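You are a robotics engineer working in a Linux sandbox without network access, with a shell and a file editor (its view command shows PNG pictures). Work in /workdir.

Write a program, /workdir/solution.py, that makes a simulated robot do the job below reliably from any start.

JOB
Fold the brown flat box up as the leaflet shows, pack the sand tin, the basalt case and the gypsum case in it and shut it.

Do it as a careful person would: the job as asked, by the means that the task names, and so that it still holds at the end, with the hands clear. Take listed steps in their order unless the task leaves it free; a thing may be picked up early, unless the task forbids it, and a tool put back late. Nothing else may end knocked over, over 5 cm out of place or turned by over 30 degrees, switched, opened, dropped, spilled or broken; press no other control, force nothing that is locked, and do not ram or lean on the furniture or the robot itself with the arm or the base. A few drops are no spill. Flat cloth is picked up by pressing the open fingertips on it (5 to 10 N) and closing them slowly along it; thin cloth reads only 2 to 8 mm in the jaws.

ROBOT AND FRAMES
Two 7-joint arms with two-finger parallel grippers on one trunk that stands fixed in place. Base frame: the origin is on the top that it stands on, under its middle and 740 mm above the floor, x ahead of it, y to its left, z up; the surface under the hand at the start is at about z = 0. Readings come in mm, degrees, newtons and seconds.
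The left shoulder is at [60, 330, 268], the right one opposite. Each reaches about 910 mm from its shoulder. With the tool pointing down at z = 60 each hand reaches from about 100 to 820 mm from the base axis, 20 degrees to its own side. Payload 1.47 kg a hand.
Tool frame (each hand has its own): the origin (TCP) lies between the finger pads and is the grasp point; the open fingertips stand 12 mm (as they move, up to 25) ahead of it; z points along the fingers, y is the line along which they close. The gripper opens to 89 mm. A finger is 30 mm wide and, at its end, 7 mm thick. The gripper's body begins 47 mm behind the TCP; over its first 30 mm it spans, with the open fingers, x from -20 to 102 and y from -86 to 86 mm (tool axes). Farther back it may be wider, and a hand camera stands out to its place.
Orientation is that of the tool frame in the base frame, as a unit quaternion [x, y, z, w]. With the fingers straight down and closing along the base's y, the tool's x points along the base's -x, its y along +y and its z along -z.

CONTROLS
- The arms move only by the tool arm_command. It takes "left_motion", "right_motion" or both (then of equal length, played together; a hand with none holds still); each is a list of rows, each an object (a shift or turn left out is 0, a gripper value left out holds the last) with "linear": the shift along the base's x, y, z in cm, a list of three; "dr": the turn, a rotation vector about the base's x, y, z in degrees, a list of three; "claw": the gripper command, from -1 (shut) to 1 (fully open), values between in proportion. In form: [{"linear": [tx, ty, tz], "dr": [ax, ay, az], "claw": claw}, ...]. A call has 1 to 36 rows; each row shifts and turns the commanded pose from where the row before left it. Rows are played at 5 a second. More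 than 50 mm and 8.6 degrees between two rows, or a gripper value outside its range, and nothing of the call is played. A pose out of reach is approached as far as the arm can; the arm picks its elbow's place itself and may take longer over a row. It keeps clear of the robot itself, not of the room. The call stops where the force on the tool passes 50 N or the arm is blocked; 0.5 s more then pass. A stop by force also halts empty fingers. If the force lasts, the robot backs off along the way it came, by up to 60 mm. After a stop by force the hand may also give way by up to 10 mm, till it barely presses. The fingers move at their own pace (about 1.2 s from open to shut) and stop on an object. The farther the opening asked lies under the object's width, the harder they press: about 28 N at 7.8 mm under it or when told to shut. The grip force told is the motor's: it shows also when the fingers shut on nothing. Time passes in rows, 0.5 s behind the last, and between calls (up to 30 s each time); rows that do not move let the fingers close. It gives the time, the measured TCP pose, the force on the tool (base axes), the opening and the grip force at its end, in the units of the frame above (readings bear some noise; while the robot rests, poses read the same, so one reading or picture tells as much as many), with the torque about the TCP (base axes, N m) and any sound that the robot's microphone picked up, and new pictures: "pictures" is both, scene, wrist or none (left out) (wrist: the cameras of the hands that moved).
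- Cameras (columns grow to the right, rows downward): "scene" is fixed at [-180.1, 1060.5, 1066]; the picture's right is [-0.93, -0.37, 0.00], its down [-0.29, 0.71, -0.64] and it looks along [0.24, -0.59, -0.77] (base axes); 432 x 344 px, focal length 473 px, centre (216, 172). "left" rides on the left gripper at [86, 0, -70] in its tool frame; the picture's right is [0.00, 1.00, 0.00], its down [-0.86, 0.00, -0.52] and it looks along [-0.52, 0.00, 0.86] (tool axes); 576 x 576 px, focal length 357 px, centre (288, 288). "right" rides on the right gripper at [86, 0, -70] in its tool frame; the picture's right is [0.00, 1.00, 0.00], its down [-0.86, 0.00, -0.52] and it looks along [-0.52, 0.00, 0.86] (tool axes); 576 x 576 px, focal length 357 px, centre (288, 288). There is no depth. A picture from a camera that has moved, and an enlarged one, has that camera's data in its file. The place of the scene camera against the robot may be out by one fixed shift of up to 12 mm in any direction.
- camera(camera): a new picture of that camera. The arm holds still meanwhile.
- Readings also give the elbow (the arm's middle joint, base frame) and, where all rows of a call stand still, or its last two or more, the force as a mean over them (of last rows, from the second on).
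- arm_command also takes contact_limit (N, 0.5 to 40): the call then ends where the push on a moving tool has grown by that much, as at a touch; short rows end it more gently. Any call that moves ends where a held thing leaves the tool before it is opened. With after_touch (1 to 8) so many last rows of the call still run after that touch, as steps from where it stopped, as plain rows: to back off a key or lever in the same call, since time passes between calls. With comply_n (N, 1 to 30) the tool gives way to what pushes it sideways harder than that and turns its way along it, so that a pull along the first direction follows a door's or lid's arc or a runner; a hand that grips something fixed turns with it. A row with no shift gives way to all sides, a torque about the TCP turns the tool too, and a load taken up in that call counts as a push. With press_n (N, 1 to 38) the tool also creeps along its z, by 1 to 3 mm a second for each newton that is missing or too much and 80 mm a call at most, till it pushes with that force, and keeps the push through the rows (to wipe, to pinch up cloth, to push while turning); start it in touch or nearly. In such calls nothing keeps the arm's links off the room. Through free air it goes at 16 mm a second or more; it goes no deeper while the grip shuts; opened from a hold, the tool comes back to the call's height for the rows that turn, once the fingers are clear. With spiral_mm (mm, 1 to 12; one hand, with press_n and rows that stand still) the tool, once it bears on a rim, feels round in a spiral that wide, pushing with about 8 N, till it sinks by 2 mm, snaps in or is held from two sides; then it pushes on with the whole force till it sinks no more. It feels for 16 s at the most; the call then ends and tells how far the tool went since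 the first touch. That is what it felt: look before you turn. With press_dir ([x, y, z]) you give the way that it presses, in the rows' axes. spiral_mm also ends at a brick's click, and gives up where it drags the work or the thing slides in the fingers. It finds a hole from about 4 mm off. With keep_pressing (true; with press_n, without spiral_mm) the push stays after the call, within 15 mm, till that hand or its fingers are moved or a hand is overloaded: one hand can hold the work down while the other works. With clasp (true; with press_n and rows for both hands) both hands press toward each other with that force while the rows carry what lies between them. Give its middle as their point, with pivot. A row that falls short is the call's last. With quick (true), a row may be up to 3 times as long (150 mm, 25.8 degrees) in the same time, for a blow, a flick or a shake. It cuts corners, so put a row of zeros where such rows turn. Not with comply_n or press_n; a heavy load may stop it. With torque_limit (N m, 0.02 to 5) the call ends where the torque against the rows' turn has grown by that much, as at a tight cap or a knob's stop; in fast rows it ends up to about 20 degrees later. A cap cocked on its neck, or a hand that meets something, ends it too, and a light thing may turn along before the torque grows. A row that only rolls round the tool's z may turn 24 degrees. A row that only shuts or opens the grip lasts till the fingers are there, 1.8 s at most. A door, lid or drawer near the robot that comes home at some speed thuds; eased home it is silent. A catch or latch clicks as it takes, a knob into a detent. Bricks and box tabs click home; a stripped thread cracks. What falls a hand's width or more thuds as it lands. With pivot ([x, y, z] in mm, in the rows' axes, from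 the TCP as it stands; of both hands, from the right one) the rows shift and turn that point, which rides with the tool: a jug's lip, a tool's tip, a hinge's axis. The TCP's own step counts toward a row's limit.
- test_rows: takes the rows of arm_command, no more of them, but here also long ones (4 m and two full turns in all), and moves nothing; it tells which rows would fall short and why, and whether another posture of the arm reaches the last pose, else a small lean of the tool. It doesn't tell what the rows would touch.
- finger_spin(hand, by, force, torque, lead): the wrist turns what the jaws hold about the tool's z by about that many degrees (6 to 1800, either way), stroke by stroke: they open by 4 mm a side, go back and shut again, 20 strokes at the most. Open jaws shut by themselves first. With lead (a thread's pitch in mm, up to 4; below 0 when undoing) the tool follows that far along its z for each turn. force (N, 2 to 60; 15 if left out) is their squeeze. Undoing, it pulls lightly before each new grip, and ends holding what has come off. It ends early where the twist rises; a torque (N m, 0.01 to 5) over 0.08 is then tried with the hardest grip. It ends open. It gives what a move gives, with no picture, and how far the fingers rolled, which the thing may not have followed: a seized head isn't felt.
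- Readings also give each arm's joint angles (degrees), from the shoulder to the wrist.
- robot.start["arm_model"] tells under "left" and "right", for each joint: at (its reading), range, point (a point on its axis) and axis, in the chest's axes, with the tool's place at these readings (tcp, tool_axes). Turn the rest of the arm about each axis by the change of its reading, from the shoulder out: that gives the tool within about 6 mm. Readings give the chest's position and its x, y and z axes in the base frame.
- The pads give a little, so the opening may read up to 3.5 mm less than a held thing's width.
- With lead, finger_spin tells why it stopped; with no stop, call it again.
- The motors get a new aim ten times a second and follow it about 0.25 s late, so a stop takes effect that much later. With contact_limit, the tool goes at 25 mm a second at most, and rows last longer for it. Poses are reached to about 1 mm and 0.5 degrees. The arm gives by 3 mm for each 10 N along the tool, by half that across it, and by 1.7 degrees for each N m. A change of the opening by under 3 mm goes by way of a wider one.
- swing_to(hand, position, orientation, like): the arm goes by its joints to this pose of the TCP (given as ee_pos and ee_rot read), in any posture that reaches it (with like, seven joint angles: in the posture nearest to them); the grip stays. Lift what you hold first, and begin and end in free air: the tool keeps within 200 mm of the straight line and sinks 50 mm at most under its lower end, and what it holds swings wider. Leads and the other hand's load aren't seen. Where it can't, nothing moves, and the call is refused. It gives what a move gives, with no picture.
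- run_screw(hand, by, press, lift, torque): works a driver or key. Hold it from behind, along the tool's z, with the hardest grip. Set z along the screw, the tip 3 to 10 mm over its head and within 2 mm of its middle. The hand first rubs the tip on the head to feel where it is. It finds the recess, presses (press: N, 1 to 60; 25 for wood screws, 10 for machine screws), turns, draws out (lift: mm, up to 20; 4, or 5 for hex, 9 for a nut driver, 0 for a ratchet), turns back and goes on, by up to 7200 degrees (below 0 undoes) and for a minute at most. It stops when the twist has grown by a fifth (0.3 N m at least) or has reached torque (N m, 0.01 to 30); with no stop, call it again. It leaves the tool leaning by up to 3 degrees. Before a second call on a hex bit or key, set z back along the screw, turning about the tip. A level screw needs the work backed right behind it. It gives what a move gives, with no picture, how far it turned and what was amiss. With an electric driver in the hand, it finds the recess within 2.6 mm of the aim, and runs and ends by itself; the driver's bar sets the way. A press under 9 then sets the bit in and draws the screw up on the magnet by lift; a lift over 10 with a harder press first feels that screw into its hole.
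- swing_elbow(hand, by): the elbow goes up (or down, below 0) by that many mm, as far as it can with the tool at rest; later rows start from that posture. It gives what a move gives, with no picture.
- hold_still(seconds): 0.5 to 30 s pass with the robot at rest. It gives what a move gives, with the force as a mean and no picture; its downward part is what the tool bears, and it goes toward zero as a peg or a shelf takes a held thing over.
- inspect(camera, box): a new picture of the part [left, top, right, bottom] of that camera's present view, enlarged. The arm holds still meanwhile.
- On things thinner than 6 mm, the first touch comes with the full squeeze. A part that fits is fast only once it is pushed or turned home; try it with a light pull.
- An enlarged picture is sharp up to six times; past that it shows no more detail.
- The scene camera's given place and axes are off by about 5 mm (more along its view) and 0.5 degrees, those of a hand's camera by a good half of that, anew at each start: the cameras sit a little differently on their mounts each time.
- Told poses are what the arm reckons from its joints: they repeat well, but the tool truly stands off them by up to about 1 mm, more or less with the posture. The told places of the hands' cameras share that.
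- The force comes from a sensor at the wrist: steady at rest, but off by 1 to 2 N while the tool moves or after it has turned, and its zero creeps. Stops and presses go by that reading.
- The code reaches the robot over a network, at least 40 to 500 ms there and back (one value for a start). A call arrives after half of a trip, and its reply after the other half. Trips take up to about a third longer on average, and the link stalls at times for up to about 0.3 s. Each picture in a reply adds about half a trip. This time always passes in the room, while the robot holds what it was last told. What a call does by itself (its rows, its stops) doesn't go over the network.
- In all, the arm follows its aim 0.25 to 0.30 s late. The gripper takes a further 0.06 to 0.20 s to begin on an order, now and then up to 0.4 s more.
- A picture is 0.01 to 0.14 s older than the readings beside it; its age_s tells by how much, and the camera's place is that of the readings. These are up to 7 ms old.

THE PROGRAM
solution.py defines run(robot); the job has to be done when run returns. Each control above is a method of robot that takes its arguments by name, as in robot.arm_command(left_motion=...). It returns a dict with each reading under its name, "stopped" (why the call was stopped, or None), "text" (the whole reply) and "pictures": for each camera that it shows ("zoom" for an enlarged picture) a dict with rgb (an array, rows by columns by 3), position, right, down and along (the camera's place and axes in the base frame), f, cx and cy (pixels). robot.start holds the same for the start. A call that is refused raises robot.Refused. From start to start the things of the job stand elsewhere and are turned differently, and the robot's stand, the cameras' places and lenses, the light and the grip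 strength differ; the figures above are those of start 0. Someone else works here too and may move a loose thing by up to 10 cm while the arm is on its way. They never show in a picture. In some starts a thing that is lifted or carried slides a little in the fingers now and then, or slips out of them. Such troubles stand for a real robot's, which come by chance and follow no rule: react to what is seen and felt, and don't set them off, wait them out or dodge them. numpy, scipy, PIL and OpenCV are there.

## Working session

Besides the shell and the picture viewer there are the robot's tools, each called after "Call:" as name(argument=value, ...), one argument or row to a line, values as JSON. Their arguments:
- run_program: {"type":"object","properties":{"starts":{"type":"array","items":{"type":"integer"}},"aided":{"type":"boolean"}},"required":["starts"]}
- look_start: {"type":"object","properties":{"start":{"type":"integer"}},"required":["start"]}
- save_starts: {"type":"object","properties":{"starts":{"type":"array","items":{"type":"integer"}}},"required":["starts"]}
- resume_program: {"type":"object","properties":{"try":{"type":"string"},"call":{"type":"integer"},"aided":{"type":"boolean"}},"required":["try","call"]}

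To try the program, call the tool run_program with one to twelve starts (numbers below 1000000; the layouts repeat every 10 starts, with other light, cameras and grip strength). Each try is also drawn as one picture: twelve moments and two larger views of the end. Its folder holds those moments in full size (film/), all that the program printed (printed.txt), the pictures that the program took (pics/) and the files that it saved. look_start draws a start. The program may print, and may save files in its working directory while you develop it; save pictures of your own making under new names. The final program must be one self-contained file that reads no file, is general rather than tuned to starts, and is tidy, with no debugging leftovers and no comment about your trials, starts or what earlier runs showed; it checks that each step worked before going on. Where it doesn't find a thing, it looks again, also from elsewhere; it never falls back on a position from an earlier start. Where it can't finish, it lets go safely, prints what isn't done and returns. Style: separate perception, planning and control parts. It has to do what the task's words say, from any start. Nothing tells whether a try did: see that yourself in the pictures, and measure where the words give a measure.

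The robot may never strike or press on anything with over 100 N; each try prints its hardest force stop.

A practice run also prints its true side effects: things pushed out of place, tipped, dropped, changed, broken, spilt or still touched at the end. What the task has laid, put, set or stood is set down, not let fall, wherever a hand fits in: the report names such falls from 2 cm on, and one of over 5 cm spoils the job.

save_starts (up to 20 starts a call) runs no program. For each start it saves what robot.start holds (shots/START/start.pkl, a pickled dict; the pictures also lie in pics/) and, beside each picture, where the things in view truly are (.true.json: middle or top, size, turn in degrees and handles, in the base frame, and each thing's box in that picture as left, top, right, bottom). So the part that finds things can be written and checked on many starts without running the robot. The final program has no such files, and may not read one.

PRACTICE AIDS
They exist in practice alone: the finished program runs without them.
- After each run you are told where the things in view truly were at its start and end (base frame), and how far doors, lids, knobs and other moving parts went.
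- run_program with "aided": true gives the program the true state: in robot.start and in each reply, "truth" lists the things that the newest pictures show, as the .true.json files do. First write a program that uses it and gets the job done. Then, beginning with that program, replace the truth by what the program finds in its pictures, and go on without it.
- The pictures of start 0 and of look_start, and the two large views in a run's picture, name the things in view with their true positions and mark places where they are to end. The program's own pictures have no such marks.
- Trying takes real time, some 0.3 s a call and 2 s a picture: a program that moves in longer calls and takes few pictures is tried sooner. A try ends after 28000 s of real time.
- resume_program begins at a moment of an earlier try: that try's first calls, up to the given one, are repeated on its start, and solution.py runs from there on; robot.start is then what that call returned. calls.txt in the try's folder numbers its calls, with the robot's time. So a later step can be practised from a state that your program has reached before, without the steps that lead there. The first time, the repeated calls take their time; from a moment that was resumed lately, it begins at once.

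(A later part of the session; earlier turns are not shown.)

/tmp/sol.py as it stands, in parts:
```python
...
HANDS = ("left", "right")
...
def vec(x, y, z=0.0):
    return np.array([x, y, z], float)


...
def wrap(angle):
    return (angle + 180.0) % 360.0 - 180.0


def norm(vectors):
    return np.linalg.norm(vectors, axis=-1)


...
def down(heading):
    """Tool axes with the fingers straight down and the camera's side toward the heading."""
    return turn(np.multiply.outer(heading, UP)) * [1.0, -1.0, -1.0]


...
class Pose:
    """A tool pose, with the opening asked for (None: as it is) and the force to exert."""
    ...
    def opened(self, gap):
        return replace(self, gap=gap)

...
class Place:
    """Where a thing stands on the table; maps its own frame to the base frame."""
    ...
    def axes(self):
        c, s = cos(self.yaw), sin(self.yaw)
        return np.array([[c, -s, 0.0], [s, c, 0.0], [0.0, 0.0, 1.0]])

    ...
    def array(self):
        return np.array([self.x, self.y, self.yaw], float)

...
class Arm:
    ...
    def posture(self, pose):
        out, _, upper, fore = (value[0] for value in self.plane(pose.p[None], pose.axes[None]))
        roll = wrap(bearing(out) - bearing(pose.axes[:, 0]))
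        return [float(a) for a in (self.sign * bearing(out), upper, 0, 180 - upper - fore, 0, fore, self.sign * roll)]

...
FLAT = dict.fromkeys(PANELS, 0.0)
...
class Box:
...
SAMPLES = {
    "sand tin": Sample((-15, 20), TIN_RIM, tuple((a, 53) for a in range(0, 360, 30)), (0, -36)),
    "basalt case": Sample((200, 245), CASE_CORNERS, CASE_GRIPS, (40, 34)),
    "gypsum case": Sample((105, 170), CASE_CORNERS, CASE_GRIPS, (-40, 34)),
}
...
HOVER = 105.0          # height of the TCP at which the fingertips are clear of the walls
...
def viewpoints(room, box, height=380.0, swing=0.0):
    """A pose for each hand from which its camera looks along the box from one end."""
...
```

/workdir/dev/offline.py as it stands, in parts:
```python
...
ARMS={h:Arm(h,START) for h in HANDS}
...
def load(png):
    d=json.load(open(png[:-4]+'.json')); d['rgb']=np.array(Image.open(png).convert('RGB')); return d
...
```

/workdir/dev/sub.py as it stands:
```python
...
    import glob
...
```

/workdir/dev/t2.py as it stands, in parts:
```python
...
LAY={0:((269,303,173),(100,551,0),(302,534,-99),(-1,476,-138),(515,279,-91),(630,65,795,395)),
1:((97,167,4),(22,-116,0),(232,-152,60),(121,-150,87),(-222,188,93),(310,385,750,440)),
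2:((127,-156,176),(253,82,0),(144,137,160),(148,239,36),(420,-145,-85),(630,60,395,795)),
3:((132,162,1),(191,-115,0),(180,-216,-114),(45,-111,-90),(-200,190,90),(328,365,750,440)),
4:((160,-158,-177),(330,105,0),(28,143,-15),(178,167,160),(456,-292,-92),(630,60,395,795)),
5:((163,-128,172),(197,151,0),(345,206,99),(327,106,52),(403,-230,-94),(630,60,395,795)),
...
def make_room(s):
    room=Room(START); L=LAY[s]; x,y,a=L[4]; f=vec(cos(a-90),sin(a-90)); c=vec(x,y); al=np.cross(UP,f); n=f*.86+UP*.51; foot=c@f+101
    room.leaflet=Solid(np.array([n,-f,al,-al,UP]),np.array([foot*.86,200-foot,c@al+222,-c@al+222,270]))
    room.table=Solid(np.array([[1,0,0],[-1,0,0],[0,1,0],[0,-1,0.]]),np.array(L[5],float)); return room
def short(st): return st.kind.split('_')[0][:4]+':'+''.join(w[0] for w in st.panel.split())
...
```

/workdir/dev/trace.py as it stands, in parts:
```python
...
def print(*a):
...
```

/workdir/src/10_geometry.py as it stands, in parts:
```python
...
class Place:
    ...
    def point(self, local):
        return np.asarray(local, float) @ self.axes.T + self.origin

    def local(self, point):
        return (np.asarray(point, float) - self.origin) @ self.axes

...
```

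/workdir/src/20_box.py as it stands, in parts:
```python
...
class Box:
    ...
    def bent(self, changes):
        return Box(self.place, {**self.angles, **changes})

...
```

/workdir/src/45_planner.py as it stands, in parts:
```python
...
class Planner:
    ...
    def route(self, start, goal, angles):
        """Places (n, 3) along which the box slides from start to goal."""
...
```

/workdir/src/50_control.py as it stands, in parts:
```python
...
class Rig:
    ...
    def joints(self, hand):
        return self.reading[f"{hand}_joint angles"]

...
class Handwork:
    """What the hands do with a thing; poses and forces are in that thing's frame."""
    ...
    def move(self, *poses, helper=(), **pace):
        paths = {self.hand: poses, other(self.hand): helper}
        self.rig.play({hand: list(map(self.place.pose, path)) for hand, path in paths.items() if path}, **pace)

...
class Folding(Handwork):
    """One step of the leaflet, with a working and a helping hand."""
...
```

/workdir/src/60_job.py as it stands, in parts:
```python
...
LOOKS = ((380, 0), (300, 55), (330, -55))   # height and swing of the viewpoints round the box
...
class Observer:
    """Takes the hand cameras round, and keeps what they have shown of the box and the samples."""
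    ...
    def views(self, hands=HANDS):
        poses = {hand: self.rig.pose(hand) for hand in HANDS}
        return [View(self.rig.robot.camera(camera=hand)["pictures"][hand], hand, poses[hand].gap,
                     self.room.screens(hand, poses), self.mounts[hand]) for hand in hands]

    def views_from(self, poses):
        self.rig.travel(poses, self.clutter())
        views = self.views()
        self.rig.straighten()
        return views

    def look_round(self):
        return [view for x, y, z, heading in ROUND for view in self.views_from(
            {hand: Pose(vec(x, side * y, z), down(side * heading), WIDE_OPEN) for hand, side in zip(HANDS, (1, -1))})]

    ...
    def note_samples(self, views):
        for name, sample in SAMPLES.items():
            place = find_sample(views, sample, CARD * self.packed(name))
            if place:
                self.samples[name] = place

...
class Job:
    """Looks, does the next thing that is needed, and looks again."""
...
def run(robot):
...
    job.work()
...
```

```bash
        return steps + [f"pack the {name}" for name in SAMPLES if not self.seen.packed(name)]

    def observe(self):
        if self.planner is None:
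            self.seen.survey()
            self.planner = Planner(self.room, self.seen.box.place.yaw)
        else:
            self.seen.look(self.outcomes)
            self.outcomes = []
        if len(self.seen.samples) < len(SAMPLES):
            self.seen.note_samples(self.seen.look_round())

    def advance(self):
        box = self.seen.box
        legs = self.planner.itinerary(box, steps_left(box.angles))
        loose = [name for name in SAMPLES if not self.seen.packed(name)]
        for name in loose:
            if name not in self.seen.samples:
                self.tries[name] += 2
                raise Setback(f"the {name} is not found")
        ground = self.planner.claimed_ground(box, legs[:1])
        in_the_way = [name for name in loose if ground.query(self.seen.samples[name].array[:2])[0] < 95]
        if loose and legs[0].step.kind == "tuck_wings" and self.pack(loose):
            return
        if in_the_way and self.put_aside(in_the_way, legs):
            return
        if legs[0].place != box.place:
            self.shift_box(legs[0].place)
        elif loose and legs[0].step.kind == "tuck_wings":
            if not self.put_aside(loose, legs):
                raise Setback(f"no hand can take the {loose[0]}")
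        else:
            self.fold(legs[0].step)

    def approach(self, hand, poses):
        """Takes one hand to the first of the poses, and the other out of the way of them all."""
        idle = standing_by(self.room, other(hand), self.rig.polar(other(hand)), poses)
        self.rig.travel({hand: poses[0], other(hand): idle}, self.seen.clutter())
        return idle

    def fold(self, step):
        box = self.seen.box
        casting = Chart(self.room, box.place.array[None]).hands(step, self.grudges)[1][0]
        self.grudges[casting.hand, casting.worker] += 6
        self.rig.travel({casting.hand: box.place.pose(casting.worker.poses[0]),
                         other(casting.hand): box.place.pose(casting.helper.poses[0])}, self.seen.clutter())
        self.seen.confirm_box(HANDS)
        self.tries[step] += 1
        self.outcomes = [step.result] + step.outcomes
        Folding(self.rig, box, step, casting).perform()
        self.seen.box = box.bent(step.result)

    def shift_box(self, goal):
        box = self.seen.box
        route, grips = self.planner.route(box.place, goal, box.angles), walls_to_grip(box.angles)
        if grips:
            hand, stance, route = self.planner.escort(route, grips)
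        else:
            hand, stance, route = self.planner.escort(route[:LONGEST_DRAG], spots_to_drag(box.place, goal))
        self.approach(hand, [Place(*place).pose(stance.poses[0]) for place in route])
        self.seen.confirm_box([hand])
        work = Handwork(self.rig, box.place, hand)
        (work.carry if grips else work.drag)(stance.poses[1], route)
        self.seen.box = Box(Place(*route[-1]), box.angles)

    def pack(self, names):
        place = self.seen.box.place
        return any(self.move_sample(name, grid(*place.point(vec(*SAMPLES[name].slot))[:2, None],
                                               place.yaw + np.arange(0, 360, SAMPLES[name].symmetry)), CARD)
                   for name in names)

    def put_aside(self, names, legs):
        claimed = self.planner.claimed_ground(self.seen.box, legs)
        for name in names:
            spots = self.planner.free_spots(claimed, [place for key, place in self.seen.samples.items() if key != name])
            goals = np.concatenate([np.insert(spots, 2, yaw, 1) for yaw in range(0, 360, 45)])
            if self.move_sample(name, goals, 0):
                return True
        return False

    def move_sample(self, name, goals, level):
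        """Takes the sample to the best of the goals; tells whether a hand can."""
        clutter = self.seen.clutter(without=name)
        plan = self.planner.transfer(SAMPLES[name], self.seen.samples[name], goals, level, clutter)
        if plan is None:
            return False
        hand, grasp, width, goal = plan
        hover, arrival = grasp.at_height(HOVER + 25), goal.pose(grasp.at_height(HOVER).opened(None))
        idle = self.approach(hand, [self.seen.samples[name].pose(hover.opened(WIDE_OPEN)), arrival])
        place = self.seen.confirm_sample(name, hand)
        self.tries[name] += 1
        del self.seen.samples[name]
        Handwork(self.rig, place, hand).pick_up(grasp, width)
        self.rig.travel({hand: arrival, other(hand): idle}, clutter)
        if level:
            self.seen.confirm_box(HANDS)
        Handwork(self.rig, goal, hand).set_down(grasp.moved(level * UP), width)
        self.seen.samples[name] = goal
        return True


def run(robot):
    job = Job(robot)
    job.work()
    undone = job.undone()
    print("Not done: " + "; ".join(undone) + "." if undone else "The box is folded, packed and shut.")
E
python3 - <<'E'
import re
def sub(f,a,b):
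    s=open(f).read(); assert s.count(a)==1,(f,a,s.count(a)); open(f,'w').write(s.replace(a,b))
sub('src/10_geometry.py','import itertools\n','import collections\nimport contextlib\nimport itertools\n')
f='src/20_box.py'
sub(f,"    slot: tuple           # where it goes in the box\n","    symmetry: int         # the turn after which it looks the same\n    slot: tuple           # where it goes in the box\n")
sub(f,"range(0, 360, 30)), (0, -36))","range(0, 360, 30)), 15, (0, -36))")
sub(f,"CASE_GRIPS, (40, 34))","CASE_GRIPS, 180, (40, 34))")
sub(f,"CASE_GRIPS, (-40, 34))","CASE_GRIPS, 180, (-40, 34))")
f='src/30_perception.py'
sub(f,'''    return (matched + 5) / (expected + 5)

''','''    return (matched + 5) / (expected + 5)


def places_around(place, reach, slant):
    shifts = np.linspace(-reach, reach, 17)
    return place.array + grid(shifts, shifts, np.linspace(-slant, slant, 9))


def find_box(views, angles):
    """The box with these angles, wherever it is."""
    middle = card_middle(views)
    if middle is None:
        raise Setback("no card is seen")
    centre, boxes = folded(SURFACE, angles).mean(0), []
    for yaw in range(0, 360, 60):
        place = Place(*(middle - Place(0, 0, yaw).point(centre))[:2], yaw)
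        for reach, slant in ((100, 28), (20, 6)):
            place = search_place(views, angles, places_around(place, reach, slant))
        boxes.append(Box(place, angles))
    boxes = sorted(boxes, key=lambda box: likeness(views, box))[-3:]
    return max((fit_box(views, box) for box in boxes), key=lambda box: agreement(views, box))


def track_box(views, box, outcomes):
    """The box at or near its last place, with its angles as they are or as in one of the outcomes."""
    best = 0, box
    for reach, slant in ((0, 0), (50, 8), (150, 36)):
        place = search_place(views, box.angles, places_around(box.place, reach, slant)) if reach else box.place
        found = search_angles(views, fit_box(views, Box(place, box.angles)), [{}] + outcomes)
        found = fit_box(views, found, loose_creases(found.angles))
        best = max(best, (agreement(views, found), found), key=lambda scored: scored[0])
        if best[0] > 0.9:
            break
    return best[1]

''')
f='src/20_box.py'
sub(f,'''@dataclass(frozen=True)
class Box:''','''def front_locked(angles):
    return angles["front wall"] > 82 and angles["inner wall"] > 80


def wings_tucked(angles):
    return angles["back wall"] > 80 and angles["lid"] > 50 and min(angles["left wing"], angles["right wing"]) > 78


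def loose_creases(angles):
    """The creases that may have crept, each with the angle by which it is uncertain."""
    locked = ("front wall", "wall top", "inner wall") if front_locked(angles) else ()
    return {name: 3.0 for name, angle in angles.items()
            if angle != 0 and name not in locked and not (name.endswith("ear") and angle > 45)}


@dataclass(frozen=True)
class Box:''')
f='src/40_steps.py'
sub(f,'''def front_locked(angles):
    return angles["front wall"] > 82 and angles["inner wall"] > 80


def wings_tucked(angles):
    return angles["back wall"] > 80 and angles["lid"] > 50 and min(angles["left wing"], angles["right wing"]) > 78


''','')
sub(f,'''    workers = [Stance(hover_then(*(ear_pose(name, heading, angle) for angle in (-42, 50, 170))), detail=heading)
               for heading in (0, 180)]
''','''    pegs = [peg_for(f"{side} side", 68 * toward, flipped) for flipped in (False, True)]
    workers = [Stance(hover_then(*(ear_pose(name, peg.heading, angle) for angle in (-42, 50, 170)), peg.at(22, 38, 0)),
                      detail=peg) for peg in pegs]
''')
sub(f,'"square_side": angle > 86 or front_locked(angles)','"square_side": not 60 < angle < 85 or front_locked(angles)')
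f='src/45_planner.py'
sub(f,'''    def panel_clearance(self''','''    def screens(self, hand, poses):
        """Balls of the robot that may stand in this hand's view."""
        balls = [MAST_BALLS] + [arm.column for arm in self.arms.values()]
        for name, pose in poses.items():
            own = np.column_stack([self.arms[name].balls(pose.p[None], pose.axes[None], pose.gap)[0][0], BALL_RADII])
            balls.append(own[:len(ARM_RADII)] if name == hand else own)
        return np.concatenate(balls)

    def panel_clearance(self''')
sub(f,'''class Planner:''','''def spots_to_drag(place, goal):
    """Pulled in line with its middle, the flat blank does not turn."""
    middle, way = vec(0, 80), place.local(goal.origin)
    return [replace(stance, cost=0.4 * norm(np.cross(stance.detail - middle, way)) / max(norm(way), 1)
                    + 0.03 * norm(stance.detail - middle))
            for stance in holding_stances(grid([-40, 0, 40], [0, 40, 80, 120, 160]))]


class Planner:''')
sub(f,'''RIMS = {''','''LONGEST_DRAG = 20          # places of a route
RIMS = {''')
sub(f,'def transfer(self, sample, place, level, goals, goal_level, clutter):','def transfer(self, sample, place, goals, goal_level, clutter):')
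sub(f,'grasp_stance(grasp, level), place.array','grasp_stance(grasp, 0), place.array')
sub(f,'(lean == 0 or goal_level == 0):','(goal_level == 0 or (lean == 0 and width < 60)):')
sub(f,'0.5 * abs(lean) + 0.3 * width','1.5 * abs(lean) + 0.6 * width')
sub(f,'''def candidate_ways(''','''def standing_by(room, hand, polar, poses):
    """A pose for the idle hand near its present polar pose, clear of these poses of the other."""
    arm = room.arms[hand]
    options = np.vstack([polar, resting(arm, polar[3]) + grid(np.sign(arm.shoulder[1]) * np.arange(-30, 46, 15),
                                                              [-40, 0, 80], [0], [-60, 0, 60], [0], [0])])
    p, axes = arm.cartesian(options)
    balls, spare = room.arm_clearance(hand, p, axes, WIDE_OPEN)
    busy = room.arms[other(hand)].balls(np.array([pose.p for pose in poses]), np.array([pose.axes for pose in poses]),
                                        WIDE_OPEN)[0]
    spare = np.minimum(spare, apart(balls[:, None], busy).min(1) - 50)
    best = np.argmin(norm(options - polar) + 30 * np.maximum(AMPLE - spare, 0))
    return Pose(p[best], axes[best])


def candidate_ways(''')
E
cat > dev/sub.py <<'E'
def sub(f,a,b):
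    import glob
    f=glob.glob(f'/workdir/src/{f}*.py')[0] if not f.endswith('.py') else f
    s=open(f).read(); assert s.count(a)==1,(f,a,s.count(a)); open(f,'w').write(s.replace(a,b))
E
cat > dev/trace.py <<'E'


# ---- development trace (not part of the final program)
import json as _json, time as _time, traceback as _tb
_log = open('log.txt', 'a'); _det = open('detail.txt', 'a'); _J = {}; _T = {}; _N = [0]
def print(*a):
    t = _J['job'].rig.reading.get('t', 0) if 'job' in _J else 0
    for f in (_log, _det): f.write(f'[{t:.0f} #{_N[0]}] ' + ' '.join(map(str, a)) + '\n'); f.flush()
def _r(x, n=1): return str(np.round(np.asarray(x, float), n).tolist() if n else np.rint(x).astype(int).tolist()).replace(' ', '')
def _s(n): return ''.join(w[0] for w in n.split()).upper()
def _tname(n): return 'brown flat box ' + {'flap': 'lid flap'}.get(n, n.replace('wing', 'lid wing'))
class _Robot:
    def __init__(s, r): s._r = r; s.start = r.start; s.Refused = r.Refused
    def __getattr__(s, k):
        def call(**kw):
            _N[0] += 1
            r = getattr(s._r, k)(**kw)
            for t in r.get('truth') or []: _T[t['name']] = t
            notes = [l for l in r['text'].split('\n') if not l.startswith(('t:', 'left_', 'right_', 'chest ', 'stops so far', 'left joints allow', 'right joints allow', 'hardest press'))]
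            if notes and k not in ('camera', 'inspect'): print('  NOTE', k, ' / '.join(notes)[:230])
            if k == 'arm_command':
                w = _J.get('work'); rig = _J['job'].rig; pl = w.place if w else Place(0, 0, 0)
                _det.write(f"   {r['t']:.0f} #{_N[0]} " + ' | '.join(f"{h[0]} {_r(pl.local(np.add(r[h+'_ee_pos'], Rotation.from_quat(r[h+'_ee_rot']).apply([0,0,tip_reach(r[h+'_finger_gap'])]))))} F{_r(np.array(r[h+'_force'])@pl.axes,0)} g{r[h+'_finger_gap']}" for h in HANDS if h + '_motion' in kw) + '\n')
            return r
        return call
def _true_place():
    b = _T['brown flat box']; P = []; Q = []; ys = [b['yaw']]
    for n, off in (('left side', 90), ('right side', -90), ('front wall', 180), ('back wall', 0)):
        t = _T.get('brown flat box ' + n)
        if t: ys.append(b['yaw'] + wrap(bearing(np.array(t['axis'])) - off - b['yaw']))
    return np.array([*b['centre'][:2], np.mean([y for y in ys if abs(y - b['yaw']) < 1.2])])
def _report(o, tag):
    b = o.box; out = f"{tag} {_r(b.place.array, 0)} agree {_J.get('agree', 0):.2f}"
    if 'brown flat box' in _T:
        e = b.place.array - _true_place(); e[2] = wrap(e[2]); out += f' err {_r(e)}'
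    shown = _J.setdefault('shown', {})
    for n, a in b.angles.items():
        t = _T.get(_tname(n), {}).get('now', a); old = shown.get(n, (0, 0))
        if abs(a - old[0]) > 2 or abs(t - old[1]) > 2: out += f' {_s(n)}={a:.0f}' + (f'({t:.0f})' if _T else ''); shown[n] = (a, t)
    for n, p in o.samples.items():
        if n in _T and norm(p.array[:2] - _T[n]['centre'][:2]) > 4: out += f" {n[:4]} {_r(p.array,0)} true {_T[n]['centre']}"
    print(out)
    so = lambda s: s and (s.normals.tolist(), s.offsets.tolist())
    with open('state.jsonl', 'a') as f:
        f.write(_json.dumps(dict(call=_N[0], mounts={h: m.tolist() for h, m in o.mounts.items()}, leaflet=so(o.room.leaflet), table=so(o.room.table), place=b.place.array.tolist(), angles={k: float(v) for k, v in b.angles.items()},
            samples={n: p.array.tolist() for n, p in o.samples.items()}, model=_J['model'], truth={n: _T[_tname(n)]['now'] for n in b.angles if _tname(n) in _T}, true_place=_true_place().tolist() if 'brown flat box' in _T else None)) + '\n')
def _wrap(cls, name, before=None, after=None):
    f = getattr(cls, name)
    def g(self, *a, **k):
        if before: before(self, *a, **k)
        r = f(self, *a, **k)
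        if after: after(self, r, *a)
        return r
    setattr(cls, name, g)
_agreement = agreement
def agreement(*a):
    _J['agree'] = _agreement(*a); return _J['agree']
_wrap(Observer, 'survey', after=lambda o, r: (_report(o, 'SURVEY'), print(' leaflet', o.room.leaflet and (_r(o.room.leaflet.normals[0], 2), _r(o.room.leaflet.offsets, 0)), 'table', _r(o.room.table.offsets, 0), {n[:3]: _r(p.array, 0) for n, p in o.samples.items()})))
_wrap(Observer, 'look', after=lambda o, r, *a: _report(o, 'look'))
_wrap(Observer, 'confirm_box', after=lambda o, r, *a: _J['agree'] < .85 and print(f"  confirm {_J['agree']:.2f}"))
_wrap(Handwork, '__init__', after=lambda w, r, *a: _J.update(work=w))
_wrap(Rig, 'travel', before=lambda *a, **k: _J.pop('work', None))
_wrap(Folding, 'perform', before=lambda w: print('FOLD', w.step.name, w.hand[0], _r(w.worker.poses[1].p[:2], 0), 'h', _r(bearing(w.worker.poses[1].axes[:, 0]), 0), 'helper', _r(w.helper.poses[1].p[:2], 0), 'h', _r(bearing(w.helper.poses[1].axes[:, 0]), 0)))
_wrap(Folding, 'lift_edge', after=lambda w, r, peg, *a: print('  felt', _r([(r.hinge - peg.hinge) @ peg.out, r.hinge[2]])))
for _n in ('drag', 'carry'): _wrap(Handwork, _n, before=lambda w, p, route, _n=_n: print(_n.upper(), w.hand[0], _r(p.p[:2], 0), '->', _r(route[-1], 0)))
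for _n in ('pick_up', 'set_down'): _wrap(Handwork, _n, before=lambda w, p, width, _n=_n: print(_n.upper(), w.hand[0], _r(w.place.array, 0), width, 'lean', _r(np.degrees(np.arccos(min(1, -p.axes[2, 2]))), 0)))
_STATE = None
def run(robot):
    robot = _Robot(robot)
    if _STATE:
        _N[0] = _STATE['at']
        robot.start = {**robot.hold_still(seconds=0.5), 'arm_model': _STATE['model']}
    _J['model'] = robot.start['arm_model']
    job = _J['job'] = Job(robot)
    if _STATE:
        so = lambda s: s and Solid(*map(np.array, s)); o = job.seen
        job.room.leaflet, job.room.table = so(_STATE['leaflet']), so(_STATE['table'])
        o.mounts = {h: np.array(m) for h, m in _STATE['mounts'].items()}; o.box = Box(Place(*_STATE['place']), _STATE['angles'])
        o.samples = {n: Place(*p) for n, p in _STATE['samples'].items()}; job.planner = Planner(job.room, o.box.place.yaw)
    try:
        _main(job)
    except Exception:
        print('CRASH', _tb.format_exc()[-900:])
    print('END', job.undone(), 'cpu', round(_time.process_time()))
def _main(job): job.work()
E
cat > dev/build.py <<'E'
"""build.py [final] | [run call] [-n actions] [-x extra.py]"""
import sys,glob,json
a=sys.argv[1:]; s=''.join(open(f).read() for f in sorted(glob.glob('/workdir/src/*.py')))
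if a[:1]!=['final']:
    s+=open('/workdir/dev/trace.py').read()
    if a and not a[0].startswith('-'):
        st=[x for x in map(json.loads,open(f'/workdir/runs/{a[0]}/state.jsonl')) if x['call']<=int(a[1])][-1]; st['at']=int(a[1])
        s+=f'_STATE = {st!r}\n'
    if '-n' in a: s+=f"Job.MOST_ACTIONS = {a[a.index('-n')+1]}\n"
    if '-x' in a: s+=open(a[a.index('-x')+1]).read()
compile(s,'solution.py','exec'); open('/workdir/solution.py','w').write(s)
E
python3 dev/build.py && echo ok
```

```text
ok
```

```bash
cd /workdir && cat > dev/fake.py <<'E'
from t2 import *
import sol
class Fake:
    class Refused(Exception): pass
    def __init__(s,k):
        s.start=pickle.load(open(f'/workdir/shots/{k}/start.pkl','rb')); s.r={k:v for k,v in s.start.items() if k!='pictures'}; s.r['text']=''; s.calls=0
    def hold_still(s,seconds): s.r=dict(s.r,t=s.r['t']+seconds); return s.r
    def swing_to(s,hand,like,**k): s.r=dict(s.r); s.r[hand+'_joint angles']=like; return s.r
    def arm_command(s,**k):
        r=s.r=dict(s.r); s.calls+=1
        for h in HANDS:
            for row in k.get(h+'_motion',[]):
                assert norm(np.array(row['linear']))<=5 and norm(np.array(row.get('dr',[0])))<=8.6
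                r[h+'_ee_pos']=np.add(r[h+'_ee_pos'],np.multiply(row['linear'],10)); R=Rotation.from_rotvec(row.get('dr',[0,0,0]),degrees=True)*Rotation.from_quat(r[h+'_ee_rot']); r[h+'_ee_rot']=R.as_quat()
                if 'claw' in row: r[h+'_finger_gap']=(row['claw']+1)*44.5
                q=ARMS[h].posture(Pose(r[h+'_ee_pos'],R.as_matrix())); o=r[h+'_joint angles'][6]; q[6]=o+wrap(q[6]-o); r[h+'_joint angles']=q
                if abs(q[6])>176: print('J7',h,q[6],end=' ')
        r['t']+=.2*max(len(k.get(h+'_motion',[])) for h in HANDS)+.8
        return r
def survey(o):
    o.look_round(); R=make_room(S); o.room.leaflet,o.room.table=R.leaflet,R.table; o.box=Box(Place(*LAY[S][0]),FLAT); o.samples=dict(zip(SAMPLES,(Place(*p) for p in LAY[S][1:4])))
    for h,w in LOOKS: o.views_from(viewpoints(o.room,o.box,h,w))
def look(o,out):
    o.views_from(viewpoints(o.room,o.box)); o.box=Box(Place(*(o.box.place.array+rng.normal(size=3)*[1.5,1.5,.4])),o.box.angles)
rng=np.random.default_rng(0)
Observer.survey=survey; Observer.look=look; Observer.views=lambda *a:[]; Observer.confirm_box=lambda *a:None; Observer.confirm_sample=lambda o,n,h:o.samples[n]
Folding.lift_edge=lambda w,peg,*a:peg; Folding.lock_inner_wall=lambda w,h:w.move(Pose(vec(0,-93,HOVER),down(h),0)); Handwork.grip_wall=lambda w,g:w.move(g.opened(0))
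def wrapm(c,n,f):
    g=getattr(c,n)
    def h(w,*a): f(w,*a); return g(w,*a)
    setattr(c,n,h)
say=lambda *a:print(*a,end=' ',flush=True)
W=[0]; Handwork.gap=lambda w:W[0]
wrapm(Handwork,'pick_up',lambda w,g,width:(W.__setitem__(0,width),say(f'pick({w.hand[0]},{width},{np.degrees(np.arccos(min(1,-g.axes[2,2]))):.0f})')))
wrapm(Handwork,'set_down',lambda w,g,width:say(f'put({w.place.x:.0f},{w.place.y:.0f})'))
wrapm(Folding,'perform',lambda w:say(short(w.step)))
for n in ('drag','carry'): wrapm(Handwork,n,lambda w,g,r,n=n:say(f'{n.upper()}({r[-1][0]:.0f},{r[-1][1]:.0f},{r[-1][2]:.0f})'))
Job.MOST_SETBACKS=1
for S in map(int,sys.argv[1:]):
    t0=time.time(); say(f'L{S}:'); f=Fake(S); run(f); print('   t',round(f.r['t']),'calls',f.calls,'cpu',round(time.time()-t0))
E
cd dev && export OMP_NUM_THREADS=1 && (timeout 500 python3 fake.py 0 2 > /tmp/a.txt 2>&1 & timeout 500 python3 fake.py 1 5 > /tmp/b.txt 2>&1; wait; cat /tmp/a.txt /tmp/b.txt | cut -c1-1200)
```

```text
L0: pick(l,48,0) put(300,600) DRAG(248,82,173) DRAG(240,0,173) rais:ls rais:rs fold:lbe fold:lfe fold:rfe fold:rbe roll:fw CARRY(264,125,188) rais:lw rais:rw rais:f rais:bw pick(l,53,0) put(261,160) pick(l,48,0) put(233,86) pick(l,48,28) put(0,550) pick(l,48,0) put(312,102) tuck:l pres:l The box is folded, packed and shut.
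   t 1020 calls 304 cpu 148
L2: pick(l,53,0) put(475,200) pick(r,48,0) put(350,-475) pick(r,70,10) put(475,-475) DRAG(121,68,176) rais:ls CARRY(216,125,164) rais:rs CARRY(204,175,164) fold:lfe fold:rbe CARRY(186,89,168) CARRY(168,0,172) fold:lbe CARRY(168,-25,164) fold:rfe CARRY(156,-50,164) roll:fw CARRY(156,125,164) rais:lw CARRY(168,150,188) rais:rw rais:f CARRY(180,100,188) rais:bw pick(l,53,0) put(174,136) pick(r,48,0) put(146,63) pick(r,48,0) put(222,77) CARRY(180,50,172) pick(l,53,0) put(186,85) tuck:l pres:l The box is folded, packed and shut.
   t 1246 calls 394 cpu 75
L1: pick(r,53,0) put(-100,-125) rais:rs pick(r,48,0) put(-225,-150) pick(l,70,0) put(-125,525) CARRY(228,-25,0) rais:ls fold:lbe fold:rfe CARRY(192,25,16) fold:lfe fold:rbe roll:fw CARRY(204,-100,-8) rais:lw rais:rw rais:f rais:bw pick(r,53,0) put(206,-133) pick(r,48,0) put(251,-67) pick(l,48,0) put(169,-58) CARRY(216,-75,0) tuck:l pres:l The box is folded, packed and shut.
   t 981 calls 315 cpu 71
L5: pick(l,53,0) put(525,300) pick(r,48,0) put(350,-550) pick(r,48,0) put(225,-600) DRAG(168,89,173) rais:ls CARRY(209,34,165) CARRY(212,30,165) rais:rs CARRY(216,175,164) fold:lfe fold:rbe CARRY(180,-25,164) fold:lbe fold:rfe roll:fw CARRY(144,125,164) rais:lw CARRY(180,100,180) rais:rw CARRY(240,225,172) rais:f rais:bw pick(r,48,0) put(192,198) pick(r,48,0) put(274,189) CARRY(324,225,196) pick(l,53,0) put(315,260) pick(r,48,0) put(296,182) tuck:l pres:l The box is folded, packed and shut.
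   t 1176 calls 377 cpu 85
```

```bash
cd /workdir && python3 - <<'E'
import sys; sys.path.insert(0,'dev')
from sub import sub
sub('20','(40, 34)','(40, 38)'); sub('20','(-40, 34)','(-40, 38)')
sub('60','''    def clutter(self''','''    def note_box(self, box):
        """The samples in the box go along with it."""
        for name in filter(self.packed, SAMPLES):
            place, before = self.samples[name], self.box.place
            self.samples[name] = Place(*box.place.point(before.local(place.origin))[:2],
                                       place.yaw + box.place.yaw - before.yaw)
        self.box = box

    def clutter(self''')
sub('60','''                self.box = box
                self.note_samples(views)
                return''','''                self.note_box(box)
                self.note_samples(views)
                return''')
sub('60','self.seen.box = Box(Place(*route[-1]), box.angles)','self.seen.note_box(Box(Place(*route[-1]), box.angles))')
sub('60','self.seen.box = box.bent(step.result)','self.seen.note_box(box.bent(step.result))')
E
echo "Job.MOST_SETBACKS=3; Job.MOST_TRIES=2" > dev/x0.py; python3 dev/build.py -x dev/x0.py
```

```text
(no output)
```

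Call:
run_program(
  starts=[0,1,8],
  aided=true,
)

```text
start 0: the program ran to its end; ended at 1370 s after 510 calls; force stops 0; side effects: none; picture: runs/051_start0/film.png
truly, at the start (base frame, mm): brown flat box middle [269.0, 303.0, 2.0], turned 173.0 degrees; sand tin middle [100.0, 551.0, 10.0], turned -158.0 degrees; brown flat box inside top [269.0, 301.0, 3.0], turned 173.0 degrees; basalt case middle [302.0, 534.0, 10.0], turned -99.0 degrees; gypsum case middle [-1.0, 476.0, 10.0], turned -138.0 degrees; brown flat box left lid wing middle [344.0, 52.0, 2.0], turned to 0.0 degrees (shut 90.0, open 0.0); brown flat box left back ear middle [368.0, 169.0, 2.0], turned to 0.0 degrees (shut 90.0, open 0.0); brown flat box inner wall middle [291.0, 477.0, 2.0], turned to -0.0 degrees (shut 90.0, open 0.0); brown flat box lid middle [239.0, 69.0, 2.0], turned to 0.0 degrees (shut 90.0, open 0.0); brown flat box wall top middle [288.0, 450.0, 2.0], turned to -0.0 degrees (shut 90.0, open 0.0); box leaflet middle [515.0, 279.0, 133.0], turned -91.0 degrees; brown flat box left front ear middle [399.0, 410.0, 2.0], turned to -0.0 degrees (shut 90.0, open 0.0); brown flat box front wall middle [284.0, 423.0, 2.0], turned to -0.0 degrees (shut 90.0, open 0.0); brown flat box lid flap middle [225.0, -42.0, 2.0], turned to 0.0 degrees (shut 90.0, open 0.0); brown flat box back wall middle [254.0, 183.0, 2.0], turned to -0.0 degrees (shut 90.0, open 0.0); brown flat box right front ear middle [170.0, 439.0, 2.0], turned to 0.0 degrees (shut 90.0, open 0.0)
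truly, at the end (base frame, mm): brown flat box middle [284.0, 101.0, 2.0], turned 176.0 degrees; sand tin middle [287.0, 139.0, 13.0], turned -148.0 degrees; brown flat box inside top [284.0, 100.0, 3.0], turned 176.0 degrees; basalt case middle [243.0, 67.0, 13.0], turned -4.0 degrees; gypsum case middle [321.0, 63.0, 13.0], turned 176.0 degrees; brown flat box right lid wing middle [196.0, 96.0, 81.0], turned to 86.8 degrees (shut 90.0, open 0.0); brown flat box lid flap middle [288.0, 169.0, 126.0], turned to 84.9 degrees (shut 90.0, open 0.0); brown flat box lid middle [283.0, 79.0, 96.0], turned to 66.0 degrees (shut 90.0, open 0.0); brown flat box right side middle [192.0, 107.0, 26.0], turned to 89.0 degrees (shut 90.0, open 0.0); brown flat box wall top middle [290.0, 195.0, 50.0], turned to 81.2 degrees (shut 90.0, open 0.0); brown flat box inner wall middle [290.0, 191.0, 27.0], turned to 97.8 degrees (shut 90.0, open 0.0); brown flat box front wall middle [290.0, 198.0, 26.0], turned to 89.5 degrees (shut 90.0, open 0.0); brown flat box left lid wing middle [370.0, 85.0, 81.0], turned to 89.7 degrees (shut 90.0, open 0.0); brown flat box back wall middle [278.0, 2.0, 26.0], turned to 83.6 degrees (shut 90.0, open 0.0); brown flat box left side middle [375.0, 96.0, 26.0], turned to 91.6 degrees (shut 90.0, open 0.0); brown flat box left back ear middle [342.0, 4.0, 25.0], turned to 89.4 degrees (shut 90.0, open 0.0)
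truly, parts that move: brown flat box left lid wing turns from 90 (shut) to 0 (open) degrees: 0 at the start, 0 to 126.1 on the way, 89.7 at the end; brown flat box left back ear turns from 90 (shut) to 0 (open) degrees: 0 at the start, -27.9 to 167.4 on the way, 89.4 at the end; brown flat box inner wall turns from 90 (shut) to 0 (open) degrees: -0 at the start, -0 to 109.3 on the way, 97.8 at the end; brown flat box lid turns from 90 (shut) to 0 (open) degrees: 0 at the start, -1.1 to 66 on the way, 66 at the end; brown flat box wall top turns from 90 (shut) to 0 (open) degrees: -0 at the start, -0 to 97.3 on the way, 81.2 at the end; brown flat box left front ear turns from 90 (shut) to 0 (open) degrees: -0 at the start, -27.9 to 165 on the way, 89.6 at the end; brown flat box front wall turns from 90 (shut) to 0 (open) degrees: -0 at the start, -0.1 to 90.5 on the way, 89.5 at the end; brown flat box lid flap turns from 90 (shut) to 0 (open) degrees: 0 at the start, 0 to 151.9 on the way, 84.9 at the end

start 1: the program ran to its end; ended at 357 s after 166 calls; force stops 0; side effects: none; picture: runs/051_start1/film.png
truly, at the start (base frame, mm): brown flat box middle [97.0, 167.0, 2.0], turned 4.0 degrees; sand tin middle [22.0, -116.0, 10.0], turned -17.0 degrees; brown flat box inside top [97.0, 169.0, 3.0], turned 4.0 degrees; basalt case middle [232.0, -152.0, 10.0], turned 60.0 degrees; gypsum case middle [121.0, -150.0, 10.0], turned 87.0 degrees; brown flat box right back ear middle [204.0, 295.0, 2.0], turned to 0.0 degrees (shut 90.0, open 0.0); brown flat box right side middle [213.0, 176.0, 2.0], turned to 0.0 degrees (shut 90.0, open 0.0); brown flat box right lid wing middle [185.0, 414.0, 2.0], turned to 0.0 degrees (shut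 90.0, open 0.0); brown flat box right front ear middle [221.0, 53.0, 2.0], turned to -0.0 degrees (shut 90.0, open 0.0); brown flat box back wall middle [88.0, 288.0, 2.0], turned to -0.0 degrees (shut 90.0, open 0.0); brown flat box inner wall middle [110.0, -7.0, 2.0], turned to 0.0 degrees (shut 90.0, open 0.0); brown flat box lid middle [80.0, 403.0, 2.0], turned to 0.0 degrees (shut 90.0, open 0.0); brown flat box wall top middle [108.0, 19.0, 2.0], turned to -0.0 degrees (shut 90.0, open 0.0)
truly, at the end (base frame, mm): brown flat box middle [95.0, 167.0, 2.0], turned 5.0 degrees; sand tin middle [-177.0, 524.0, 10.0], turned 69.0 degrees; brown flat box inside top [95.0, 169.0, 3.0], turned 5.0 degrees; basalt case middle [249.0, 598.0, 10.0], turned 45.0 degrees; brown flat box right side middle [187.0, 175.0, 26.0], turned to 87.4 degrees (shut 90.0, open 0.0); brown flat box right front ear middle [204.0, 54.0, 25.0], turned to -13.4 degrees (shut 90.0, open 0.0); brown flat box right back ear middle [184.0, 294.0, 25.0], turned to -13.4 degrees (shut 90.0, open 0.0); brown flat box front wall middle [105.0, 47.0, 2.0], turned to 0.0 degrees (shut 90.0, open 0.0); brown flat box wall top middle [108.0, 19.0, 2.0], turned to -0.0 degrees (shut 90.0, open 0.0); brown flat box back wall middle [85.0, 287.0, 2.0], turned to 0.0 degrees (shut 90.0, open 0.0); brown flat box inner wall middle [110.0, -8.0, 2.0], turned to -0.0 degrees (shut 90.0, open 0.0); brown flat box left side middle [-20.0, 157.0, 2.0], turned to 0.1 degrees (shut 90.0, open 0.0); brown flat box left front ear middle [-10.0, 35.0, 2.0], turned to 0.0 degrees (shut 90.0, open 0.0); brown flat box left back ear middle [-30.0, 277.0, 2.0], turned to 0.1 degrees (shut 90.0, open 0.0); brown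 flat box right lid wing middle [180.0, 415.0, 2.0], turned to 0.0 degrees (shut 90.0, open 0.0); brown flat box lid middle [75.0, 402.0, 2.0], turned to -0.0 degrees (shut 90.0, open 0.0)
truly, parts that move: brown flat box right back ear turns from 90 (shut) to 0 (open) degrees: 0 at the start, -27.9 to 0 on the way, -13.4 at the end; brown flat box right side turns from 90 (shut) to 0 (open) degrees: 0 at the start, 0 to 146.4 on the way, 87.4 at the end; brown flat box right lid wing turns from 90 (shut) to 0 (open) degrees: 0 at the start, 0 to 0 on the way, 0 at the end; brown flat box right front ear turns from 90 (shut) to 0 (open) degrees: -0 at the start, -27.9 to -0 on the way, -13.4 at the end; brown flat box back wall turns from 90 (shut) to 0 (open) degrees: -0 at the start, -0 to 0.1 on the way, 0 at the end; brown flat box inner wall turns from 90 (shut) to 0 (open) degrees: 0 at the start, 0 to 0 on the way, -0 at the end; brown flat box lid turns from 90 (shut) to 0 (open) degrees: 0 at the start, -0.1 to 0 on the way, -0 at the end; brown flat box wall top turns from 90 (shut) to 0 (open) degrees: -0 at the start, -0 to -0 on the way, -0 at the end

start 8: the program ran to its end; ended at 361 s after 181 calls; force stops 0; side effects: none; picture: runs/051_start8/film.png
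truly, at the start (base frame, mm): brown flat box middle [246.0, -167.0, 2.0], turned -179.0 degrees; sand tin middle [15.0, 203.0, 10.0], turned 65.0 degrees; brown flat box inside top [246.0, -169.0, 3.0], turned -179.0 degrees; basalt case middle [39.0, 102.0, 10.0], turned 2.0 degrees; gypsum case middle [172.0, 249.0, 10.0], turned -56.0 degrees; box leaflet middle [483.0, -230.0, 133.0], turned -93.0 degrees; brown flat box left front ear middle [360.0, -43.0, 2.0], turned to -0.0 degrees (shut 90.0, open 0.0); brown flat box left side middle [362.0, -165.0, 2.0], turned to -0.0 degrees (shut 90.0, open 0.0); brown flat box wall top middle [244.0, -19.0, 2.0], turned to 0.0 degrees (shut 90.0, open 0.0); brown flat box front wall middle [244.0, -47.0, 2.0], turned to 0.0 degrees (shut 90.0, open 0.0); brown flat box inner wall middle [243.0, 8.0, 2.0], turned to 0.0 degrees (shut 90.0, open 0.0); brown flat box left back ear middle [364.0, -286.0, 2.0], turned to 0.0 degrees (shut 90.0, open 0.0); brown flat box right front ear middle [129.0, -47.0, 2.0], turned to 0.0 degrees (shut 90.0, open 0.0); brown flat box back wall middle [248.0, -288.0, 2.0], turned to -0.0 degrees (shut 90.0, open 0.0); brown flat box right side middle [131.0, -169.0, 2.0], turned to 0.0 degrees (shut 90.0, open 0.0)
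truly, at the end (base frame, mm): brown flat box middle [246.0, -167.0, 2.0], turned -179.0 degrees; sand tin middle [15.0, 203.0, 10.0], turned 65.0 degrees; brown flat box inside top [246.0, -169.0, 3.0], turned -179.0 degrees; basalt case middle [39.0, 102.0, 10.0], turned 2.0 degrees; gypsum case middle [172.0, 249.0, 10.0], turned -56.0 degrees; box leaflet middle [483.0, -230.0, 133.0], turned -93.0 degrees; brown flat box left side middle [362.0, -165.0, 2.0], turned to -0.0 degrees (shut 90.0, open 0.0); brown flat box front wall middle [244.0, -47.0, 2.0], turned to 0.0 degrees (shut 90.0, open 0.0); brown flat box left front ear middle [360.0, -43.0, 2.0], turned to -0.0 degrees (shut 90.0, open 0.0); brown flat box wall top middle [244.0, -19.0, 2.0], turned to 0.0 degrees (shut 90.0, open 0.0); brown flat box inner wall middle [243.0, 8.0, 2.0], turned to 0.0 degrees (shut 90.0, open 0.0)
truly, parts that move: brown flat box left front ear turns from 90 (shut) to 0 (open) degrees: -0 at the start, -0 to -0 on the way, -0 at the end; brown flat box left side turns from 90 (shut) to 0 (open) degrees: -0 at the start, -0 to -0 on the way, -0 at the end; brown flat box wall top turns from 90 (shut) to 0 (open) degrees: 0 at the start, 0 to 0 on the way, 0 at the end; brown flat box front wall turns from 90 (shut) to 0 (open) degrees: 0 at the start, 0 to 0 on the way, 0 at the end; brown flat box inner wall turns from 90 (shut) to 0 (open) degrees: 0 at the start, 0 to 0 on the way, 0 at the end; brown flat box left back ear turns from 90 (shut) to 0 (open) degrees: 0 at the start, 0 to 0 on the way, 0 at the end; brown flat box right front ear turns from 90 (shut) to 0 (open) degrees: 0 at the start, 0 to 0 on the way, 0 at the end; brown flat box back wall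 turns from 90 (shut) to 0 (open) degrees: -0 at the start, -0 to -0 on the way, -0 at the end
```

```bash
cd /workdir; for s in 0 1 8; do echo "== $s"; cut -c1-200 runs/051_start$s/log.txt; done
```

```text
== 0
[81 #49] SURVEY [269,305,173] agree 1.00 err [-0.3,2.2,0.1]
[81 #49]  leaflet ('[-0.88,0.02,0.48]', '[-363,614,-46,513,270]') table [635,70,805,390] {'san': '[100,553,4]', 'bas': '[303,534,82]', 'gyp': '[0,476,40]'}
[115 #52] PICK_UP l [302,536,82] 48 lean 0
[125 #58] SET_DOWN l [300,600,90] 48 lean 0
[144 #68] look [269,304,173] agree 1.00 err [-0.5,1.5,0.1]
[170 #71] DRAG r [0,80] -> [250,80,173]
[205 #82] look [255,104,172] agree 1.00 err [-0.5,2.1,-0.1]
[237 #86] DRAG l [0,80] -> [240,-91,172]
[271 #97] look [242,-81,174] agree 1.00 err [-0.9,1.9,-0.1]
[297 #102] FOLD raise the left side l [-162,0] h 180 helper [58,30] h 0
[317 #111]   felt [0.3,-0.2]
[362 #122] look [241,-80,174] agree 0.91 err [-0.9,2.0,0.0] LS=88(87) LFE=-15(-13) LBE=-13(-13)
[380 #127] FOLD raise the right side r [162,35] h 0 helper [-58,30] h 90
[403 #138]   felt [-1.2,0.1]
[452 #149] look [241,-79,174] agree 0.87 err [-0.5,2.8,-0.0] RS=89(88) RFE=-14(-13) RBE=-14(-13)
[474 #154] FOLD fold the left front ear in l [-126,-106] h 0 helper [0,60] h 0
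[515 #168] look [241,-80,175] agree 0.94 err [-0.4,2.2,-0.1] LFE=89(86)
[529 #173] FOLD fold the left back ear in r [-126,107] h 180 helper [50,0] h 0
[566 #187] look [239,-80,175] agree 0.96 err [-0.5,2.0,-0.3] LBE=89(87)
[579 #192] FOLD fold the right front ear in l [126,-106] h 180 helper [0,60] h 0
[615 #206] look [240,-80,175] agree 0.97 err [-1.1,1.9,-0.4] RFE=89(88)
[623 #209] CARRY l [92,0] -> [288,100,180]
[645 #219] look [287,99,180] agree 0.98 err [-0.5,1.9,-0.3] sand [103,544,-5] true [100.0, 551.0, 10.0]
[656 #224] FOLD fold the right back ear in r [126,107] h 180 helper [0,-60] h 0
[695 #239] look [288,99,180] agree 0.98 err [-0.4,2.1,-0.2] RBE=89(89) sand [103,544,-5] true [100.0, 551.0, 10.0]
[706 #244] FOLD roll the front wall over and lock it l [0,-218] h -90 helper [0,66] h 0
[728 #255]   felt [-0.6,-0.4]
[766 #268]   NOTE arm_command heard: click, click
[783 #275] look [287,98,180] agree 0.98 err [-0.7,1.9,-0.1] FW=90(90) WT=85(81) IW=95(98) LFE=89(90) sand [103,544,-5] true [100.0, 551.0, 10.0]
[798 #280] FOLD raise the left wing l [-149,250] h 180 helper [58,250] h 0
[818 #289]   felt [1.1,-0.2]
[844 #300] look [288,98,180] agree 0.98 err [-0.5,1.9,-0.1] LW=69(67) sand [103,544,-5] true [100.0, 551.0, 10.0]
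[862 #305] FOLD raise the right wing r [149,215] h 0 helper [-58,220] h 45
[883 #314]   felt [-0.5,-0.3]
[913 #325] look [286,99,180] agree 0.98 err [-0.7,2.1,0.0] RW=66(64) sand [103,544,-5] true [100.0, 551.0, 10.0]
[924 #330] FOLD raise the lid's flap r [0,390] h 90 helper [0,170] h 0
[945 #339]   felt [1.6,0.0]
[989 #350] look [286,99,180] agree 0.96 err [-1.1,0.7,-0.0] F=93(91) sand [103,544,-5] true [100.0, 551.0, 10.0]
[1000 #355] FOLD raise the back wall and the lid r [-30,328] h 180 helper [0,-93] h 0
[1080 #377] look [286,100,180] agree 0.96 err [-0.5,1.3,-0.3] BW=39(-0) L=17(15) F=86(85) sand [102,547,68] true [100.0, 551.0, 10.0]
[1087 #380] PICK_UP l [99,554,61] 53 lean 0
[1100 #388] SET_DOWN l [287,136,435] 53 lean 0
[1113 #397] look [286,100,180] agree 0.96 err [-0.8,0.9,-0.2] BW=40(41)
[1119 #400] PICK_UP l [299,600,90] 48 lean 0
[1138 #409] SET_DOWN l [246,62,180] 48 lean 0
[1156 #418] look [286,100,180] agree 0.95 err [-0.7,1.2,-0.3]
[1164 #421] PICK_UP l [-1,477,41] 48 lean 28
[1174 #427] SET_DOWN l [0,550,45] 48 lean 28
[1189 #436] look [286,100,180] agree 0.97 err [-0.8,1.5,-0.3]
[1195 #439] PICK_UP l [1,550,45] 48 lean 0
[1216 #448] SET_DOWN l [326,62,360] 48 lean 0
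[1236 #458] look [286,100,180] agree 0.97 err [-0.6,1.4,-0.3]
[1249 #463] FOLD lower the lid with its wings inside l [137,194] h 0 helper [-137,194] h 0
[1262 #467]   NOTE arm_command right hand out of reach, approached as far as the arm can: row 17 (row 17: joint 1 at its end (1 is at the shoulder); short by 5.0 mm and 0.0 degrees)
[1267 #467] Setback: a pose is out of reach
[1272 #472]   NOTE arm_command right hand out of reach, approached as far as the arm can: row 4 (row 4: joint 1 at its end (1 is at the shoulder); short by 10.0 mm and 0.0 degrees)
[1294 #479] look [284,108,178] agree 0.96 err [-0.2,0.8,-0.3] BW=37(38) L=22(20)
[1306 #484] FOLD lower the lid with its wings inside r [137,194] h 0 helper [-137,194] h 0
[1349 #493]   NOTE arm_command right hand out of reach, approached as far as the arm can: row 4 (row 4: the arm would meet the other arm; short by 6.0 mm and 5.0 degrees)
[1350 #493] Setback: a pose is out of reach
[1353 #496]   NOTE arm_command right hand out of reach, approached as far as the arm can: row 1 (row 1: the arm would meet the other arm; short by 10.0 mm and 0.0 degrees)
[1356 #499]   NOTE arm_command right hand out of reach, approached as far as the arm can: row 2 (row 2: the arm would meet the other arm; short by 10.0 mm and 7.0 degrees)
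[1357 #499] Setback: a pose is out of reach
[1360 #502]   NOTE arm_command right hand out of reach, approached as far as the arm can: row 1 (row 1: the arm would meet the other arm; short by 10.0 mm and 0.0 degrees)
[1363 #505]   NOTE arm_command right hand out of reach, approached as far as the arm can: row 2 (row 2: the arm would meet the other arm; short by 10.0 mm and 7.0 degrees)
[1364 #505] Setback: a pose is out of reach
[1367 #508]   NOTE arm_command right hand out of reach, approached as far as the arm can: row 1 (row 1: the arm would meet the other arm; short by 10.0 mm and 0.0 degrees)
[1370 #510] END ['shut the lid with its flap inside'] cpu 204
== 1
[75 #49] SURVEY [97,167,4] agree 0.97 err [0.4,-0.5,0.0] basa [231,-148,60] true [232.0, -152.0, 10.0] gyps [121,-145,90] true [121.0, -150.0, 10.0]
[75 #49]  leaflet ('[0.87,0.04,0.49]', '[-95,309,421,233,270]') table [315,765,745,445] {'san': '[22,-113,-1]', 'bas': '[231,-148,60]', 'gyp': '[121,-145,90]'}
[113 #52] PICK_UP l [23,-117,2] 53 lean 10
[132 #59] SET_DOWN l [-175,525,90] 53 lean 10
[146 #68] look [97,166,4] agree 0.98 err [0.4,-0.5,0.0] gyps [121,-145,90] true [121.0, -150.0, 10.0]
[158 #72] FOLD raise the right side l [162,-35] h 0 helper [-58,-30] h 45
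[178 #81]   felt [-0.2,-0.1]
[219 #92] look [95,166,5] agree 0.92 err [-0.0,-1.0,0.0] RS=88(87) RFE=-14(-13) RBE=3(-13)
[229 #95] PICK_UP l [232,-150,60] 48 lean 0
[243 #101] SET_DOWN l [250,600,45] 48 lean 0
[257 #110] look [95,166,5] agree 0.94 err [-0.0,-0.8,-0.0] RBE=20(-13)
[270 #114] PICK_UP l [120,-150,88] 70 lean 0
[289 #121] SET_DOWN l [-75,600,90] 70 lean 0
[300 #129] look [95,166,5] agree 0.94 err [-0.1,-1.0,-0.0]
[300 #130]   NOTE arm_command right hand out of reach, approached as far as the arm can: row 10 (row 10: the arm would meet the other arm; short by 5.0 mm and 2.0 degrees)
[305 #130] Setback: a pose is out of reach
[317 #140] look [95,166,5] agree 0.95 err [0.1,-0.9,-0.0]
[317 #141]   NOTE arm_command right hand out of reach, approached as far as the arm can: row 10 (row 10: the arm would meet the other arm; short by 4.0 mm and 2.0 degrees)
[320 #141] Setback: a pose is out of reach
[331 #150] look [95,166,5] agree 0.93 err [-0.1,-1.0,-0.0]
[331 #151]   NOTE arm_command right hand out of reach, approached as far as the arm can: row 10 (row 10: the arm would meet the other arm; short by 4.0 mm and 2.0 degrees)
[335 #151] Setback: a pose is out of reach
[346 #160] look [95,166,5] agree 0.95 err [0.2,-0.9,-0.0] RBE=22(-13)
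[346 #161]   NOTE arm_command right hand out of reach, approached as far as the arm can: row 10 (row 10: the arm would meet the other arm; short by 4.0 mm and 2.0 degrees)
[350 #161] Setback: a pose is out of reach
[357 #166] END ['raise the left side', 'fold the left front ear in', 'fold the left back ear in', 'fold the right front ear in', 'fold the right back ear in', 'roll the front wall over and lock it', '
== 8
[94 #50] SURVEY [246,-167,181] agree 1.00 err [-0.4,0.1,-0.2]
[94 #50]  leaflet ('[-0.86,0.04,0.5]', '[-332,584,427,24,270]') table [630,65,400,795] {'san': '[16,204,8]', 'bas': '[40,104,0]'}
[159 #87] Setback: the gypsum case is not found
[207 #97] look [245,-167,181] agree 1.00 err [-0.6,0.1,-0.2]
[268 #134] Setback: the gypsum case is not found
[299 #144] look [245,-167,181] agree 0.99 err [-0.5,0.1,-0.2]
[359 #181] END ['raise the left side', 'raise the right side', 'fold the left front ear in', 'fold the left back ear in', 'fold the right front ear in', 'fold the right back ear in', 'roll the front w
```

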